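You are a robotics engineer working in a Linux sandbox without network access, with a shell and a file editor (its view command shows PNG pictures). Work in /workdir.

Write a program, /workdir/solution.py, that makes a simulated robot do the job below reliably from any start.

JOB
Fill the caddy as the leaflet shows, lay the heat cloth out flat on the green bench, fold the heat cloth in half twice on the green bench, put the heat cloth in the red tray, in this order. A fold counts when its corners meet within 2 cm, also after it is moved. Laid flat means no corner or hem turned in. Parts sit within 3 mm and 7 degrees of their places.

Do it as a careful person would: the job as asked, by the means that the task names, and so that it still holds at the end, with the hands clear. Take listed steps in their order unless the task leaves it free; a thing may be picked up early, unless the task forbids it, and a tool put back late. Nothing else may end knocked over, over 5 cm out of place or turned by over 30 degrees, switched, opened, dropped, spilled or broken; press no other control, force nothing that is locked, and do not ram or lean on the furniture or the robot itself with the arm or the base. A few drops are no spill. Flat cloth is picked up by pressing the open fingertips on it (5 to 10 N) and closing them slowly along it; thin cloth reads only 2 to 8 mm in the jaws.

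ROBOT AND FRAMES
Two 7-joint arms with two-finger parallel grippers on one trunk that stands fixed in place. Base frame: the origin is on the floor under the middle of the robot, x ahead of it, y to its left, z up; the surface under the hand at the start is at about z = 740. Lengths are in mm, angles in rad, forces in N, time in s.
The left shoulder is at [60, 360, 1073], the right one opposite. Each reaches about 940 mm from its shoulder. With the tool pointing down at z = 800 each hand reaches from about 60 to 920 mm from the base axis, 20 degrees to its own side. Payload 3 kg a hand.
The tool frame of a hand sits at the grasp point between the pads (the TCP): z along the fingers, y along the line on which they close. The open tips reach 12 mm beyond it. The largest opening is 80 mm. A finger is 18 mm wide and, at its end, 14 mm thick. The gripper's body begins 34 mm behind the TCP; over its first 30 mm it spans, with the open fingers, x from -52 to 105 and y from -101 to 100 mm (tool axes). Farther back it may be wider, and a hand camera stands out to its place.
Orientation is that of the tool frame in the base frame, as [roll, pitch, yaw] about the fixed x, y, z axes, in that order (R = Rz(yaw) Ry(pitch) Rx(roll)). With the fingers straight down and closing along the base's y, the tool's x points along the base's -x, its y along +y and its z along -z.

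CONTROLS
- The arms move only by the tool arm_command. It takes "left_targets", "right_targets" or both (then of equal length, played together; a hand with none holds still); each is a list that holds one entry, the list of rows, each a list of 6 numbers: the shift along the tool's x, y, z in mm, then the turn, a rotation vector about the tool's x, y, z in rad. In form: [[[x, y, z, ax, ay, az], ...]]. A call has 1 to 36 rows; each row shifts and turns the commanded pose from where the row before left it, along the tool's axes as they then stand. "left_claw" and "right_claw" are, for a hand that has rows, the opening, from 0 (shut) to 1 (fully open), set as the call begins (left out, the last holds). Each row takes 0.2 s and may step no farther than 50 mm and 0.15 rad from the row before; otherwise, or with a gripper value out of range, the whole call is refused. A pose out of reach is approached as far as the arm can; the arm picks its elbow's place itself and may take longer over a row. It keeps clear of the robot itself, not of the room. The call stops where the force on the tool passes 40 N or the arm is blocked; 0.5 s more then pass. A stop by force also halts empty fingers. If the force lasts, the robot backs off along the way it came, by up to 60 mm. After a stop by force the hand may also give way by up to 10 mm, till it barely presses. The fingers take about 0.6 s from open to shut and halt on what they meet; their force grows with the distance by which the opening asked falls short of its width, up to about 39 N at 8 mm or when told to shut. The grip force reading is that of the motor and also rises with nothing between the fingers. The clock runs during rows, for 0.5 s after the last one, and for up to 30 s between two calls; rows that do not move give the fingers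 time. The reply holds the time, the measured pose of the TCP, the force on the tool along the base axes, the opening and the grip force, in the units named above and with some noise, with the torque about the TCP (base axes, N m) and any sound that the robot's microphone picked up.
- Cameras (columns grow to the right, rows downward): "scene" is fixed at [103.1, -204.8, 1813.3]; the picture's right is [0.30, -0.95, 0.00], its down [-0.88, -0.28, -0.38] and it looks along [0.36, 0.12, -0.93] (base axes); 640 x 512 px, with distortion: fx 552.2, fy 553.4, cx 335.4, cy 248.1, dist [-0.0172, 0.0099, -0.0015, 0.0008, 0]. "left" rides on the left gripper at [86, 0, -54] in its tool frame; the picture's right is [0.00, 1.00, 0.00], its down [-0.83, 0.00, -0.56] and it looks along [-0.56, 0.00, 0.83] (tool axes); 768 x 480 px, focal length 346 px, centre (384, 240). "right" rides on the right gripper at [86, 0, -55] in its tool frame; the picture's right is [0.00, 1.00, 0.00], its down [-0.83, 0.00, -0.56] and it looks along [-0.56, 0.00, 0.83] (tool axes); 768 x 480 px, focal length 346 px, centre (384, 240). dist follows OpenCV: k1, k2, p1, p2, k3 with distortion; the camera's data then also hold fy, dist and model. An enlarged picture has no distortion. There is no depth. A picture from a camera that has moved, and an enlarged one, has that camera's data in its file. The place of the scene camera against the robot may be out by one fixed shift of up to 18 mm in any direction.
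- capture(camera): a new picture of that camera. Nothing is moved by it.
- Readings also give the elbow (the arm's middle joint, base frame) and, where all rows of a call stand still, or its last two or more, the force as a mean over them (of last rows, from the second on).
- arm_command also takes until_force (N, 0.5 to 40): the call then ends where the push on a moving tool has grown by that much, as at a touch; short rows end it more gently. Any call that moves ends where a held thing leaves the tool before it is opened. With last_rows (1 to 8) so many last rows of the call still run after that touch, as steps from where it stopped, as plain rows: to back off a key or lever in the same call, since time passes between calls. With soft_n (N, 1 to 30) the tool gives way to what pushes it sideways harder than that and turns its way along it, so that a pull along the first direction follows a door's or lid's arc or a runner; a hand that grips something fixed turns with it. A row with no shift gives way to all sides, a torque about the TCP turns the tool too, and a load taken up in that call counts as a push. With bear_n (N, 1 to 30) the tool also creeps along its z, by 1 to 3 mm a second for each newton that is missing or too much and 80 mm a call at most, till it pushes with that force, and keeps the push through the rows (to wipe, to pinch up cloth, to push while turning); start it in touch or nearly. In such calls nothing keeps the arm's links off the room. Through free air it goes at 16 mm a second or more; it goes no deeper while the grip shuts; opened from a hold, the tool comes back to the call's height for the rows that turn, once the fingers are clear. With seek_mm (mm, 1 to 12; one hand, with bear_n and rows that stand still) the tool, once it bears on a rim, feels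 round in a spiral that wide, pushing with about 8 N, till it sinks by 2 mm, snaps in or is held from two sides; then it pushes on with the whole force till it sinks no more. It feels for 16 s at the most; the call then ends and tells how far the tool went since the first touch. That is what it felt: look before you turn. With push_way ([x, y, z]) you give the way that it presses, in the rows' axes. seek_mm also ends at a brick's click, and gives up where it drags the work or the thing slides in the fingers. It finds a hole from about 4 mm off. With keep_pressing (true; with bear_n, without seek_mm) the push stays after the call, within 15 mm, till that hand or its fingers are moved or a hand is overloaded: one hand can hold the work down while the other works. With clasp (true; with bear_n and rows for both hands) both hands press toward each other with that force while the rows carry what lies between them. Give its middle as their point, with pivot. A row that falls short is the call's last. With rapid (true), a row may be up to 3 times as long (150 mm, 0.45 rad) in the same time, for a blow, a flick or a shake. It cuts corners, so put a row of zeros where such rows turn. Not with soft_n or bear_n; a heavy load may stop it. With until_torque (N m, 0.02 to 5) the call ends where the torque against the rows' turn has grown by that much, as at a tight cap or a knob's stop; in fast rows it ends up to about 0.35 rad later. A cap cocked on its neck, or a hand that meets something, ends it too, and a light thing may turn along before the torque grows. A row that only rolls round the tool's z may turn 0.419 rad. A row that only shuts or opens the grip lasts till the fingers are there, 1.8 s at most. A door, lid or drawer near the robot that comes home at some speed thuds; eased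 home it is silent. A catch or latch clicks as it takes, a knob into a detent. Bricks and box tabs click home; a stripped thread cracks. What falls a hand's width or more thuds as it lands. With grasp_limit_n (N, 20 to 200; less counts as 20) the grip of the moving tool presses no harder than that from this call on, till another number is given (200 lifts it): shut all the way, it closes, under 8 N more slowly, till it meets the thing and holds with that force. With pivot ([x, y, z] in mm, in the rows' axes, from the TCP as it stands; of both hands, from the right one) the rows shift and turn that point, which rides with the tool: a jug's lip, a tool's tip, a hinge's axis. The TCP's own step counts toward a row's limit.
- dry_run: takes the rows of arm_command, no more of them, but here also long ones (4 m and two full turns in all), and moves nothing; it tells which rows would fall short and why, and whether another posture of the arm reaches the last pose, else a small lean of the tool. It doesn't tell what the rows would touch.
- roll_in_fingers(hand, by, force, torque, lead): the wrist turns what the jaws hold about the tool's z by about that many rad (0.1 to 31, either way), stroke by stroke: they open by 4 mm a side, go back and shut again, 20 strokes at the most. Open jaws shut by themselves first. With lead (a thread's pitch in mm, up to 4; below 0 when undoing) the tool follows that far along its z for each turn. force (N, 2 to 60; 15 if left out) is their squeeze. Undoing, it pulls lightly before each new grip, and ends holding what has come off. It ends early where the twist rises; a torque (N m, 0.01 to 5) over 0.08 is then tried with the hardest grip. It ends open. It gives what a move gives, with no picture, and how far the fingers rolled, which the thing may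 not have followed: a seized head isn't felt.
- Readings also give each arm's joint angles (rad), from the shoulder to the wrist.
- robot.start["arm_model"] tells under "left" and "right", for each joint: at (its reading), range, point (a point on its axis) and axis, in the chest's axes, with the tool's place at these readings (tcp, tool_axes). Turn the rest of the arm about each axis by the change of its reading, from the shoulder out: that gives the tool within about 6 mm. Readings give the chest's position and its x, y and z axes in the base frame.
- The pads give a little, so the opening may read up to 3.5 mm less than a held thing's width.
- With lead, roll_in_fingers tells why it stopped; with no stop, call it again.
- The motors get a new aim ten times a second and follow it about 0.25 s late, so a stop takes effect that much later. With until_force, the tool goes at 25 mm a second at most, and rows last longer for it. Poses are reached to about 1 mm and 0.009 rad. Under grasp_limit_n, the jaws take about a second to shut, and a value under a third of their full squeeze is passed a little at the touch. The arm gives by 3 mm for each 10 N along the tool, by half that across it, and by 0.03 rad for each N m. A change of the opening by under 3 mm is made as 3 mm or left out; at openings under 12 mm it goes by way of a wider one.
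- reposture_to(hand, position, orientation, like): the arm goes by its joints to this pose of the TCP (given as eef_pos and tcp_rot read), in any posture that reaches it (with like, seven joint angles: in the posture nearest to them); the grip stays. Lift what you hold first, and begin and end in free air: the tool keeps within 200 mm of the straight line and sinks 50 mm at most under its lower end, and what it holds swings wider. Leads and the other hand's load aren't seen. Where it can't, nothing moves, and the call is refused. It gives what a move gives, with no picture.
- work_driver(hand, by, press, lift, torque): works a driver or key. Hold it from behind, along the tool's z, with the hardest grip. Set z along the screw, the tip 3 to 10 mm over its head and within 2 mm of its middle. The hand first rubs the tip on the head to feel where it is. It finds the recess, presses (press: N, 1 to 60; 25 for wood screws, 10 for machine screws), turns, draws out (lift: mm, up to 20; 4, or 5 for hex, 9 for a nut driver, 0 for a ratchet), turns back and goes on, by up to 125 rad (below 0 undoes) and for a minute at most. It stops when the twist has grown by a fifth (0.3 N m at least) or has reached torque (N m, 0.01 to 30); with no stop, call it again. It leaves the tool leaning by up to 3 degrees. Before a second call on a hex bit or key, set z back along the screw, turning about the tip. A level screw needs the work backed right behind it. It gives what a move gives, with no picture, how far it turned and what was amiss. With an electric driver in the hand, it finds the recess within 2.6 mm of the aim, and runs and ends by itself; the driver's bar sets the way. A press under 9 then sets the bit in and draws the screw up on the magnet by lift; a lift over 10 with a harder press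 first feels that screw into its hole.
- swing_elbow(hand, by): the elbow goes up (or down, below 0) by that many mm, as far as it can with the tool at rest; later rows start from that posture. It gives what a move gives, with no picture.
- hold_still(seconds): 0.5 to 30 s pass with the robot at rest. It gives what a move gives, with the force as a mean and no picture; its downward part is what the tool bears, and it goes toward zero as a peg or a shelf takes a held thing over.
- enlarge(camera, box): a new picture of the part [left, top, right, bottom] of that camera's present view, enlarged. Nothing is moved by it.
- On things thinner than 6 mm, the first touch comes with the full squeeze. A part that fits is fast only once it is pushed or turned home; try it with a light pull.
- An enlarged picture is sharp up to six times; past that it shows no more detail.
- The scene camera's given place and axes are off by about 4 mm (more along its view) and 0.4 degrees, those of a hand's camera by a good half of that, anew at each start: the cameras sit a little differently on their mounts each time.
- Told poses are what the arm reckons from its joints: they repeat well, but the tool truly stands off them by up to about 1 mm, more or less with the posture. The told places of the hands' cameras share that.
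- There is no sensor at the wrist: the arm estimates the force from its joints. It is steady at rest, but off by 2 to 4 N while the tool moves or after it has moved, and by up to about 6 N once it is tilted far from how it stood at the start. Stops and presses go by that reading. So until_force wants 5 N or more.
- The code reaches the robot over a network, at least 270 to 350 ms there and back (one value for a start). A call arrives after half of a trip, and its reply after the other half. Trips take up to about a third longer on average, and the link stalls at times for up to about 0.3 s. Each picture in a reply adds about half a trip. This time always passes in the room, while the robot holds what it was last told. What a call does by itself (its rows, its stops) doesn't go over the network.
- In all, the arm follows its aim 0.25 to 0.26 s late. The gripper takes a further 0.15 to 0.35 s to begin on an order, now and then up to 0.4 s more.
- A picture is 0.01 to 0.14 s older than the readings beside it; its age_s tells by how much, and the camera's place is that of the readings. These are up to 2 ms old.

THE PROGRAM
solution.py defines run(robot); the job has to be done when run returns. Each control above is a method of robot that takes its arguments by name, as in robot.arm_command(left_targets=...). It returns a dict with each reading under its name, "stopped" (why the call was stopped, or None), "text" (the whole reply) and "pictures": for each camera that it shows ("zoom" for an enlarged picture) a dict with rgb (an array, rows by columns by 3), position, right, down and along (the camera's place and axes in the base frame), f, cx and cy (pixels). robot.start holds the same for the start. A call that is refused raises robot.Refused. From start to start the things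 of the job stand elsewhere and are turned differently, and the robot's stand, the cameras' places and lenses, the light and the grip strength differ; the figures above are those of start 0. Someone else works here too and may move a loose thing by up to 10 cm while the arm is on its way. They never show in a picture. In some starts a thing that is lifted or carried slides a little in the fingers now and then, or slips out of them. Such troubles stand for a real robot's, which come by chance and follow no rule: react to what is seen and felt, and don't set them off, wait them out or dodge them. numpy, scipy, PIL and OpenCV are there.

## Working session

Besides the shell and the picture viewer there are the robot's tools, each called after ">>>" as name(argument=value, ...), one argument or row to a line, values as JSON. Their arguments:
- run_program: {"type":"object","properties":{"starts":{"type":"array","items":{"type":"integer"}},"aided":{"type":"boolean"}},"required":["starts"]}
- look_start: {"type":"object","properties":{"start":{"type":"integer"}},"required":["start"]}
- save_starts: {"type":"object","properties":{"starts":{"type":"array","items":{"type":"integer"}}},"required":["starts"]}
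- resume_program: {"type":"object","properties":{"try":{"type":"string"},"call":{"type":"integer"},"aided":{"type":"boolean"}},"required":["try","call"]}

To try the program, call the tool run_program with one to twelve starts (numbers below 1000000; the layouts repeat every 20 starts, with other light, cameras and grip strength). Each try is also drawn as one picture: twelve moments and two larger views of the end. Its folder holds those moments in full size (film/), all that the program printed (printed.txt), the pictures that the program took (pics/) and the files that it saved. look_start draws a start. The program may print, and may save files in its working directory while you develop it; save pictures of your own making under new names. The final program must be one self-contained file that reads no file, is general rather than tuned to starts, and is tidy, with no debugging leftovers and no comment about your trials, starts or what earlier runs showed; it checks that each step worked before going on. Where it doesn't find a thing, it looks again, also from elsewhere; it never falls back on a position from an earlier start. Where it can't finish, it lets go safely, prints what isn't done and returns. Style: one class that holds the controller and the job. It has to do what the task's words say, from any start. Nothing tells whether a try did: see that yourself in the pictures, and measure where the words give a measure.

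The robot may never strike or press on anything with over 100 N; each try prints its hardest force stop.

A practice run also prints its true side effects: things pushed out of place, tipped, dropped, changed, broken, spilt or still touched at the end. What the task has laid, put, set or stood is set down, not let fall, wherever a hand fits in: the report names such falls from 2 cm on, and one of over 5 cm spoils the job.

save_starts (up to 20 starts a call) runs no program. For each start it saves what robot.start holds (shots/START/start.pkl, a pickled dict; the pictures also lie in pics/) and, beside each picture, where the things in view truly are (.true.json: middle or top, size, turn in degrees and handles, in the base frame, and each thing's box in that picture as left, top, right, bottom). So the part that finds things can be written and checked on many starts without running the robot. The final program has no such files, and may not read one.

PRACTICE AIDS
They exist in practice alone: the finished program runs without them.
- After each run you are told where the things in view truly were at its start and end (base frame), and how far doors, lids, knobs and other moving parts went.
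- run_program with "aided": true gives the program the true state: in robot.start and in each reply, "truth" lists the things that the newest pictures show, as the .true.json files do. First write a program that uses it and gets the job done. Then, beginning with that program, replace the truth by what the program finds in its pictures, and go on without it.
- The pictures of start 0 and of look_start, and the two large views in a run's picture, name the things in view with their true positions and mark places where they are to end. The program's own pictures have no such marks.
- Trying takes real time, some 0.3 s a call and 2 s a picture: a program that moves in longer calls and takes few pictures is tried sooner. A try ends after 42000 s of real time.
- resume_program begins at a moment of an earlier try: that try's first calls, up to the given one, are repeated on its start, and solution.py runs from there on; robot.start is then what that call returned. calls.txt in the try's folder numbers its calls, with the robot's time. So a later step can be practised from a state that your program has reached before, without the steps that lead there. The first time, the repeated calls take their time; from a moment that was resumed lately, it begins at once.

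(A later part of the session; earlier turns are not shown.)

```bash
cd /workdir && cat src/30_cloth_vision.py; cat src/60_cloth.py
```

```text
# ---------------------------------------------------------------- seeing the cloth

CLOTH = 330.0
CLOTH_TOP = BENCH + 1.5


def height_map(views, cells):
    """The height of the surface over each cell, from where the grain of the views agrees best."""
    def smooth(image, width):
        return cv2.GaussianBlur(image, (0, 0), width)

    grains = []
    for view in views:
        grey = np.log(view.rgb.mean(-1) + 10)
        grain = smooth(grey, 0.8) - smooth(grey, 3.0)
        grains.append(np.dstack([grain / np.sqrt(smooth(grain ** 2, 3.0) + 1e-5), view.free]))
    levels = np.r_[np.arange(-3, 15, 1.0), np.arange(15, 70, 2.0)]
    agreement = []
    for level in levels:
        seen = [sample(view, grain, at(cells, BENCH + level)) for view, grain in zip(views, grains)]
        pairs = [(one[..., 1] * other[..., 1], one[..., 0] * other[..., 0]) for one, other in combinations(seen, 2)]
        agreement.append(smooth(sum(free * match for free, match in pairs), 3.0)
                         / np.maximum(smooth(sum(free for free, _ in pairs), 3.0), 0.5))
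    return np.float32(levels[np.argmax(agreement, 0)]), np.max(agreement, 0)


def mounting_shift(views, cells):
    """How far a camera is out sideways, from two views that it took at one place, half a turn apart."""
    points, step = at(cells, CLOTH_TOP), cells[1, 0, 0] - cells[0, 0, 0]
    first, second = (cv2.GaussianBlur(blend([view], 'bench', points)[0], (0, 0), 2) for view in views)
    free = grown(blend(views, 'bench', points)[1] > 1.99, -12)
    with suppress(cv2.error):
        warp = cv2.findTransformECC(first, second, np.eye(2, 3, dtype=np.float32), cv2.MOTION_TRANSLATION,
                                    (3, 50, 1e-5), np.uint8(free), 5)[1]
        return np.clip(warp[::-1, 2] * step @ views[0].axes[:2, :2] / 2, -9, 9)
    return np.zeros(2)


def outline_of(mask, cells, spacing=2.0):
    """The border of a mask as evenly spaced points, counterclockwise."""
    border = max(cv2.findContours(np.uint8(mask), cv2.RETR_EXTERNAL, cv2.CHAIN_APPROX_NONE)[0], key=len)[:, 0]
    points = cells[border[:, 1], border[:, 0]]
    points = sum(np.roll(points, shift, 0) * weight for shift, weight in ((-1, 0.25), (0, 0.5), (1, 0.25)))
    if cv2.contourArea(np.float32(points), oriented=True) < 0:
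        points = points[::-1]
    lengths = np.r_[0, np.cumsum(norm(np.diff(points, axis=0)))]
    return np.column_stack([np.interp(np.arange(0, lengths[-1], spacing), lengths, axis) for axis in points.T])


def find_cloth(views, cells, allowed):
    """The cloth as the views show it: its mask, heights, outline and share of its full area. Or None."""
    step = cells[1, 0, 0] - cells[0, 0, 0]
    colour, _ = blend(views, 'cloth', at(cells, CLOTH_TOP))
    mask = largest(opened(binary_fill_holes((colour > 0.6) & allowed), 2 / step))
    if mask.sum() * step ** 2 < 0.05 * CLOTH ** 2:
        return None
    heights = cv2.medianBlur(height_map(views, cells)[0], 5)
    return Record(cells=cells, mask=mask, heights=heights, outline=outline_of(mask, cells),
                  centre=cells[mask].mean(0), share=mask.sum() * step ** 2 / CLOTH ** 2)


def value_at(cloth, values, points):
    """The values of a map of the cloth's cells at points."""
    indices = (points - cloth.cells[0, 0]) / (cloth.cells[1, 0, 0] - cloth.cells[0, 0, 0])
    return map_coordinates(np.float32(values), np.moveaxis(indices, -1, 0), order=1)


def height_near(cloth, place, radius, percentile=70):
    near = cloth.mask & (norm(cloth.cells - place) < radius)
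    return float(np.percentile(cloth.heights[near], percentile)) if near.any() else 0.0


def meeting(first, second):
    """Where two lines meet, each given by a point and a direction."""
    normal = across(second[1])
    slope = first[1] @ normal
    return first[0] + first[1] * ((second[0] - first[0]) @ normal) / (slope if abs(slope) > 1e-6 else 1e-6)


def find_holds(cloth, deep=False):
    """The places of the outline at which the cloth may be taken: its tips, and where it runs straight.

    Each has the directions of its hems, ahead and back, and a worth that is highest for a true corner.
    A deep hold has both fingers on the cloth, and so takes only the top layer.
    """
    outline = cloth.outline
    back, ahead = (np.roll(outline, shift, 0) - outline for shift in (11, -11))
    angles = (bearing(back.T) - bearing(ahead.T)) % 360
    tips = (angles == minimum_filter1d(angles, 21, mode='wrap')) & (angles < 125)
    straight = (np.abs(angles - 180) < 25) & (np.arange(len(outline)) % 7 == 0)
    holds = []
    for index in np.flatnonzero(tips | straight):
        place = outline[index]
        if tips[index]:
            arms = [outline[(index + way * np.arange(4, 17)) % len(outline)] for way in (1, -1)]
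            lines = [(arm.mean(0), unit(arm[-5:].mean(0) - arm[:5].mean(0))) for arm in arms]
            hems, blunt = [way for _, way in lines], norm(meeting(*lines) - place)
            bend = max(np.ptp((arm - point) @ across(way)) for arm, (point, way) in zip(arms, lines))
            worth = (np.interp(angles[index], (45, 75, 103, 125), (0.4, 1, 1, 0.4))
                     * np.interp(bend, (2, 8), (1, 0.6)) * np.interp(blunt, (3, 9), (1, 0.6)))
            place = meeting(*lines) if blunt < 4 else place
        else:
            hems = unit(ahead[index] - back[index]) * [[1], [-1]]
            worth = np.interp(abs(angles[index] - 180), (8, 25), (0.6, 0.45))
        holds.append(Record(place=place, hems=hems, worth=worth, angle=angles[index], along=2.0 * index, deep=deep))
    return holds


def fit_quadrangle(outline):
    """The corners, counterclockwise, of the four-sided shape that an outline follows."""
    corners = cv2.boxPoints(cv2.minAreaRect(np.float32(outline))).astype(float)
    if cv2.contourArea(np.float32(corners), oriented=True) < 0:
        corners = corners[::-1]
    for reach in (25, 8, 4):
        lines = []
        for start, end in zip(corners, np.roll(corners, -1, 0)):
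            way, length = unit(end - start), norm(end - start)
            along, inside = (outline - start) @ way, (outline - start) @ across(way)
            near = (along > 20) & (along < length - 20) & (np.abs(inside) < reach)
            slope, offset = np.polyfit(along[near], inside[near], 1) if near.sum() > 20 else (0, 0)
            lines.append((start + across(way) * offset, unit(way + across(way) * slope)))
        corners = np.array([meeting(lines[index - 1], lines[index]) for index in range(4)])
    return corners


def find_corners(cloth):
    """The corners of a cloth that lies four-sided: where each should be, its true tip, and the way out."""
    corners = fit_quadrangle(cloth.outline)
    sides = unit(np.roll(corners, -1, 0) - corners)
    ways = unit(np.roll(sides, 1, 0) - sides)
    return corners, cloth.outline[(cloth.outline @ ways.T).argmax(0)], ways


def find_middles(cloth):
    """The middle of each side of a cloth that lies four-sided, halfway between its tips, and the ways in."""
    tips = find_corners(cloth)[1]
    ways = unit(np.roll(tips, -1, 0) - tips)
    middles = (np.roll(tips, -1, 0) + tips) / 2
    for middle, way in zip(middles, ways):
        along, inside = (cloth.outline - middle) @ way, (cloth.outline - middle) @ across(way)
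        middle += across(way) * np.median(inside[np.argsort(np.abs(along) + np.abs(inside) / 4)[:9]])
    return middles, across(ways)


def side_toward(cloth, direction):
    """The middle of the side of the cloth that faces a direction, and the way in from there."""
    middles, ways = find_middles(cloth)
    index = (ways @ heading(direction)).argmin()
    return middles[index], ways[index]


def flaw_at(cloth, place, way, lack):
    """What is amiss at a place on the outline: how much cloth is lacking there, and how far it stands up.

    It is a tent if it also stands up well inside the hem's proper line, and a curl otherwise.
    """
    edge, behind = (height_near(cloth, place - way * depth, 6, 50) for depth in (6, max(25 - lack, 10)))
    thickness = height_near(cloth, place - way * 8, 20)
    height, tent = min(max(edge, behind), 2 * thickness + 3), behind > 8 and thickness > 6.5
    high = cloth.mask & (norm(cloth.cells - place) < 36) & (cloth.heights > 0.75 * height)
    if tent and high.any():
        place = place + across(way) * ((cloth.cells[high].mean(0) - place) @ across(way))
    return Record(place=place, way=way, lack=lack, height=height, tent=tent, thickness=thickness)


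def find_flaws(cloth):
    """Where the cloth falls short of a full square or stands up, worst first.

    Of two opposite hems that may be the cause of a lack, the one that is turned in is the thicker.
    """
    tree, (corners, tips, ways) = KDTree(cloth.outline), find_corners(cloth)
    ends = np.where(norm(tips - corners)[:, None] > 9, corners, tips)
    sides = np.roll(ends, -1, 0) - ends
    lacks = np.maximum(CLOTH - 2 - norm(sides), 0)
    shares = np.linspace(0.1, 0.9, 17)[:, None]
    flaws = []
    for index, (corner, end, side) in enumerate(zip(corners, ends, sides)):
        outward = -across(unit(side))
        hem = end + side * shares + outward * np.interp(shares, (0, 1), lacks[[index - 1, index - 3]])
        for points, way, (most, highest) in ((corner[None], ways[index], (9, 8.5)), (hem, outward, (10, 14))):
            depths, nearest = tree.query(points)
            depths *= value_at(cloth, cloth.mask, points) < 0.5
            found = [flaw_at(cloth, place, unit(point - place + 10 * way) if depth else way, depth)
                     for point, place, depth in zip(points, cloth.outline[nearest], depths)]
            sizes = np.array([max(flaw.lack / most, flaw.height / highest) for flaw in found])
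            weights = np.cumsum(sizes ** 3 * (sizes > 1))
            if weights[-1]:
                flaws.append(found[np.searchsorted(weights, weights[-1] / 2)])
    flaws = [flaw for flaw in flaws if flaw.thickness > 4.5 or not any(
        flaw.way @ other.way < -0.95 and other.thickness >= flaw.thickness + 2 for other in flaws)]
    return sorted(flaws, key=lambda flaw: -max(flaw.lack, flaw.height) * min(flaw.thickness + 1, 8))


def side_lengths(corners):
    return norm(np.roll(corners, -1, 0) - corners)


def is_flat(cloth):
    """Whether the cloth is a full square, with straight hems and sharp corners."""
    corners, tips, _ = find_corners(cloth)
    hems = np.linspace(corners, np.roll(corners, -1, 0), 40)
    return (side_lengths(corners).min() > CLOTH - 9 and side_lengths(tips).min() > CLOTH - 13
            and KDTree(cloth.outline).query(hems)[0].max() < 8)


def is_folded(cloth, length, crease, slack=0.0):
    """Whether the cloth is a neat rectangle of half its width and a length, with its loose corners together.

    These lie opposite the direction of the crease. A layer that is shifted widens the outline or blunts them.
    """
    corners, tips, _ = find_corners(cloth)
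    excess = np.sort(side_lengths(corners)) - np.repeat((CLOTH / 2, length), 2)
    loose = (corners - cloth.centre) @ heading(crease) < -55
    return max(-5 - excess.min(), excess.max() - 11.5, *norm(tips - corners) - np.where(loose, 10, 40)) < slack

    # ------------------------------------------------------------ handling the cloth

    def free_room(self, cells):
        """How far places are from the things on the bench and from its edge."""
        return np.minimum(self.room_at(cells), -gap(self.bench, cells))

    def spot_cloth(self):
        """The rough place of the cloth, from wide views."""
        cells = grid((150, -700), (1000, 700), 5)
        views = [self.look_from(place, 1230) for place in ((520, 150), (520, -80))]
        for view, thing in product(views, self.things()):
            hide(view, thing)
        mask = largest(heap(views, cells) & (gap(self.bench, cells) < -10))
        return cells[mask].mean(0) if mask.any() else self.tray[:2]

    def see_tray(self):
        """Measure the tray's place again, with the right camera."""
        views = [self.look_from(self.tray[:2] + shift, 1230, hand='right') for shift in ((30, 250), (30, 0))]
        self.cameras['right'].cast = views[0].cast = views[1].cast = colour_cast(views)
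        self.tray = find_tray(views, find_bench(views))

    def align_camera(self, hand):
        """Correct the place of a hand's camera, by looking down at the bench both ways round."""
        place = (SHOULDERS[hand][:2] + (420, 0)) * (1, 0.45)
        yaw = bearing(place - SHOULDERS[hand][:2])
        views = [self.look_from(place, 1230, 34, yaw + turn, hand=hand) for turn in (90, -90)]
        shift = mounting_shift(views, grid(place - 300, place + 300, 1.5))
        self.note('aligned', hand, shift)
        self.cameras[hand].error[:2] += shift

    def see_cloth(self, place):
        """The cloth from three places above it. Follows it if it is not where it was expected."""
        for _ in range(4):
            hand, yaw = ('left', 70) if norm(place - self.tray[:2]) > 170 else ('right', -70)
            views = [self.look_from(place + turned(offset, yaw), 1230, pitch, yaw, at(place, BENCH), 255, hand)
                     for *offset, pitch in ((150, -115, 46), (150, 115, 46), (20, 0, 34))]
            for view, thing in product(views, self.things()):
                hide(view, thing)
            cells = grid(place - 260, place + 260, 1.25)
            cloth = find_cloth(views, cells, gap(self.bench, cells) < -3)
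            self.note('cloth', cloth and (cloth.centre, cloth.share))
            if cloth is None:
                place = self.spot_cloth()
                continue
            cloth.views = views
            middle = (cloth.outline.min(0) + cloth.outline.max(0)) / 2
            if norm(middle - place) < 20 or norm(cloth.outline - place).max() < 250:
                break
            place = middle
        if cloth is None:
            raise Unfinished('the cloth was not found')
        return cloth

    def has_cloth(self, hand):
        return 0.9 < self.width(hand) < 13

    def approach(self, plans):
        """Bring the open hands over the pinches of the first plan that the arms can follow.

        Gives that plan, with the hands' way back.
        """
        for hand in SHOULDERS:
            self.park(hand)
        for plan in plans:
            paths = {hand: self.way(hand, self.pose(hand), raised(pose, 880), 960) for hand, pose in plan.poses.items()}
            rows, onward = self.steps(paths, 40), getattr(plan, 'paths', plan.poses)
            if hands_apart(rows) and self.can_follow(
                    {hand: np.vstack([paths[hand], pose, onward[hand]]) for hand, pose in plan.poses.items()}):
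                plan.back = dict(zip(paths, self.steps(paths, 48)[::-1].swapaxes(0, 1)))
                if self.move(paths, opening={hand: pinch.opening for hand, pinch in plan.pinches.items()}, rest=1):
                    return plan
                for hand in SHOULDERS:
                    self.park(hand)
        return None

    def touch(self, poses, heights):
        """Lower hands over the cloth's heights to their poses on the bench, the last bit slowly."""
        def above(rises):
            return {hand: [pose + (0, 0, rise, 0, 0, 0) for rise in rises(hand)] for hand, pose in poses.items()}

        if not self.move(above(lambda hand: [8 + heights[hand]]), step=15):
            return False
        self.move(above(lambda hand: [4, 2.8, 1.8, 0.8, 0, -0.6, -1.2]), step=4, until_force=25)
        return True

    def pinch(self, poses, heights, force=7):
        """Raise a ridge of cloth between the pressed fingertips, ease off and shut them on it.

        Gives the hands that then hold it.
        """
        if not self.touch(poses, heights):
            return []
        self.grip(poses, None, rows=3, bear_n=force)
        pressed = {hand: self.pose(hand) for hand in poses}
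        self.grip(poses, np.clip(0.42 * min(map(self.width, poses)), 14, 20), rows=2, bear_n=force)
        rise = 2.0 if self.readings['stopped'] else 2 + 0.3 * force  # a stop takes the give out of the arms
        self.move({hand: pose + (0, 0, rise, 0, 0, 0) for hand, pose in pressed.items()}, step=4, rest=2)
        self.shut(poses)
        return [hand for hand in poses if self.has_cloth(hand)]

    def shut(self, hands):
        """Shut the fingers. Those that halt with little force get a new start."""
        for last in (False, False, True):
            self.grip(hands, 0, rows=2)
            self.note('pinch', [(h, self.pose(h)[2].round(1), self.width(h), self.readings[h + '_finger_force']) for h in hands])
            hands = [hand for hand in hands if self.readings[hand + '_finger_force'] < 9]
            if last or not hands:
                break
            self.grip(hands, 13, rows=2)

    def undo_pinch(self, poses, opening):
        """Open the fingers and lift them a little. A ridge that they held is drawn flat again."""
        holding = {hand: pose for hand, pose in poses.items() if self.has_cloth(hand)}
        if holding:
            self.grip(holding, 14, rows=2)
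            self.touch(holding, dict.fromkeys(holding, 0))
            self.grip(holding, None, rows=3, bear_n=7)
            self.grip(holding, opening, rows=2, bear_n=7)
        self.move({hand: self.pose(hand) + (0, 0, 20, 0, 0, 0) for hand in poses}, step=6)
        self.grip(poses, opening, rows=3)

    def release(self, hands, opening=36):
        """Let go of the cloth and rise from it slowly."""
        self.grip(hands, opening, rows=2)
        self.rise(hands)

    def rise(self, hands):
        self.move({hand: [self.pose(hand) + (0, 0, 15, 0, 0, 0)] for hand in hands}, step=5)
        self.move({hand: [raised(self.pose(hand), 900)] for hand in hands}, step=22)

    def lift_cloth(self, paths):
        """Lift the cloth along the paths, slowly at first. False if it was lost or the way was barred."""
        return (self.move({hand: path[0] for hand, path in paths.items()}, step=22)
                and self.move({hand: path[1:] for hand, path in paths.items()}, rest=1)
                and all(map(self.has_cloth, paths)))

    def lay_with_both(self, way, flip):
        """Stretch the cloth that hangs from both hands, and lay it on the work square along a way (1 or -1)."""
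        def swing(place, height, span):
            return swinging_paths(self.poses(), [(*place, height, turn, span)])

        middle, turn = self.square[:2], self.square[2]
        loose = self.move(swing(middle, HANG, CLOTH - 2 * INSET + 8), step=2.5, until_force=6)
        span = station_of(self.poses())[4] - (0 if loose else 12)
        self.note('taut', span, [(self.width(h), self.force(h)) for h in SHOULDERS])
        if not all(map(self.has_cloth, SHOULDERS)):
            return
        hem = across(heading(turn)) * np.linspace(-CLOTH / 2, CLOTH / 2, 11)[:, None]
        for side, reach, aside in product((way, -way), range(125 if flip else 147, 0, -12), (0, -20)):
            ahead = heading(turn) * side
            end = placed((reach * side, aside), self.square)
            run = next((run for run in range(380, 330, -10) if self.room_at(end - ahead * run + hem).min() > 5), 330)
            start = swing(end - ahead * run, HANG - 15, span)
            paths = {hand: laying_path(hand, pose[:2], pose[3], -ahead * run, 1075, self.obstacles(), pose[4] * (span < 260))
                     for hand, pose in facing((*end, 900, turn, span)).items()}
            if all(path is not None for path in paths.values()) and self.can_follow(
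                    {hand: np.vstack([start[hand], path]) for hand, path in paths.items()}):
                self.note('lay', side, reach, run, aside)
                if self.move(start, step=30):
                    self.lay(paths)
                return

    def lay(self, paths):
        """Let the hanging cloth come to rest at the start of the paths, lay it down along them, and let go."""
        if (self.move({hand: path[0] for hand, path in paths.items()}, step=30, rest=3)
                and self.move({hand: path[1:-1] for hand, path in paths.items()})):
            self.move({hand: path[-1] for hand, path in paths.items()}, step=10)
            self.note('laid', [self.width(h) for h in paths])
            self.release(list(paths))

    def lay_with_one(self, hand):
        """Lift the cloth by one point and lay it across the work square. If that fails, let it sink there."""
        self.park(OTHER[hand])
        self.lift_cloth(lifting_paths({hand: self.pose(hand)}, self.square))
        middle, angles = self.square[:2], self.square[2] + np.array([45, -45, 20, -20, 0]) * (1 if hand == 'left' else -1)
        paths = (laying_path(hand, middle + heading(angle) * reach, angle, -400 * heading(angle), 1200, self.obstacles())
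                 for reach in range(190, 0, -30) for angle in angles)
        for path in islice((path for path in paths if path is not None and self.can_follow({hand: path})), 1):
            self.lay({hand: path})
        if self.has_cloth(hand):
            self.note('SINK')
            self.travel(hand, air_pose(hand, middle, BENCH + 50, self.pose(hand)[3]), 1000)
            self.release([hand])

    def put_cloth_down(self):
        """If the cloth is still held, lay it out with one hand."""
        holding = list(filter(self.has_cloth, SHOULDERS))
        if holding:
            self.grip(holding, 0, rows=2)
            self.grip([OTHER[holding[-1]]], 50, rows=2)
            self.lay_with_one(holding[-1])

    def rub(self, cloth, spots, way):
        """Lead shut fingertips along a track over the cloth."""
        plan = self.approach(rubbing_plans(cloth, spots, way, self.obstacles()))
        if plan is None:
            return
        self.show(cloth, plan, 'rub')
        if self.touch(plan.poses, dict.fromkeys(plan.poses, 4)):
            self.move({plan.hand: plan.track}, step=4)
        self.rise(plan.poses)
        self.move(plan.back)
        self.note('rubbed', self.truth())

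    def relay(self, cloth, holds, flip=False):
        """Take the cloth by one or two of its holds and lay it out, turned over if asked.

        Gives the pinches by which it was held, or None if it was left as it lay, since one missed.
        """
        for hold in holds:
            hold.worth *= 0.6 ** sum(norm(hold.place - spot) < 45 for spot in self.avoided)
        plan = self.approach(spreading_plans(cloth, holds, self.square, self.obstacles()))
        if plan is None:
            raise Unfinished('the cloth is out of reach')
        self.show(cloth, plan, ('FLIP ' if flip else '') + ' '.join(f'{p.kind[:2]}{p.worth:.1f}' for h, p in sorted(plan.pinches.items())))
        self.note('kinds', {hand: pinch.kind for hand, pinch in plan.pinches.items()})
        hands = self.pinch(plan.poses, {hand: 0.6 * height_near(cloth, pose[:2], 25) for hand, pose in plan.poses.items()})
        if len(hands) < len(plan.poses) and not (hands and len(self.avoided) > 3):
            self.avoided += [pinch.place for hand, pinch in plan.pinches.items() if hand not in hands]
            self.undo_pinch(plan.poses, 36)
            self.rise(plan.poses)
            self.move(plan.back)
            return None
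        if len(hands) == 2 and self.lift_cloth(plan.paths):
            *middle, _, angle, _ = station_of(plan.poses)
            self.lay_with_both(1 if ((middle - cloth.centre) @ heading(angle) > 0) != flip else -1, flip)
        self.put_cloth_down()
        self.avoided = [self.pose(hand)[:2] for hand in hands if plan.pinches[hand].kind == 'hem']
        return plan.pinches

    def unfold(self, place, spread):
        """Open a fold that went wrong and lies at a pose, by the top layer.

        It is taken farthest from the crease, or at most a spread nearer.
        """
        self.make_room()
        cloth = self.see_cloth(place[:2])
        holds = find_holds(cloth, deep=True)
        depths = [hold.place @ heading(place[2]) for hold in holds]
        with suppress(Unfinished):
            self.relay(cloth, [hold for hold, depth in zip(holds, depths) if depth < min(depths) + spread])

    def spread_cloth(self):
        """Lay the cloth out and rub it smooth till it lies flat.

        It is held by ever better holds, and at last by two corners. Where that opens nothing, two layers may
        have been held, and the next holds are deep. A flaw is pressed and stroked in turn. What stays after that
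        is turned in underneath; for that the cloth is laid the other side up.
        """
        def tries(flaw):
            return [old for old in rubbed if norm(flaw.place - old.place) < 30 and flaw.way @ old.way > 0.3
                    and max(flaw.lack, flaw.height) > 0.7 * max(old.lack, old.height)]

        place, rubbed, hung, share, flip = self.spot_cloth(), [], 0, 0, False
        for _ in range(80):
            cloth = self.see_cloth(place)
            place, flaws = cloth.centre, find_flaws(cloth)
            self.note('flaws', is_flat(cloth), [(f.place.round(), round(f.lack), round(f.height), round(f.thickness), 'T' * bool(f.tent), len(tries(f))) for f in flaws])
            lack = max((flaw.lack for flaw in flaws), default=0)
            nearly = cloth.share > 0.8 and lack < 75
            flat = is_flat(cloth) and lack < 13 and all(flaw.height < 25 for flaw in flaws)
            due = [flaw for flaw in flaws if len(tries(flaw)) < (1 if flat or flaw.lack < 5 else 3 if flaw.height > 11 else 2)]
            if nearly and due and len(rubbed) < 12 and (hung or lack < 20):
                flaw = min(due, key=lambda flaw: len(tries(flaw)))
                flaw.stroked = not tries(flaw)[-1].stroked if tries(flaw) else flip or not flaw.tent
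                self.rub(cloth, stroking(flaw) if flaw.stroked else pressing(flaw), flaw.way)
                rubbed.append(flaw)
            elif flat:
                self.show(cloth, None, 'FLAT')
                return cloth
            else:
                flip = nearly and hung > 0 and (hung > 1 or lack < 30 or max(flaws, key=lambda flaw: flaw.lack).height < 12)
                deep = abs(cloth.share - share) < 0.04 and share < 0.7
                pinches = self.relay(cloth, find_holds(cloth, deep), flip)
                if pinches:
                    wide = len(pinches) == 2 and norm(pinches['left'].place - pinches['right'].place) > 265
                    place, rubbed, hung = self.square[:2], [], 1 if flip else hung + (wide and not deep or nearly)
                    share = 0 if deep else cloth.share
        raise Unfinished('the cloth could not be laid flat')
```

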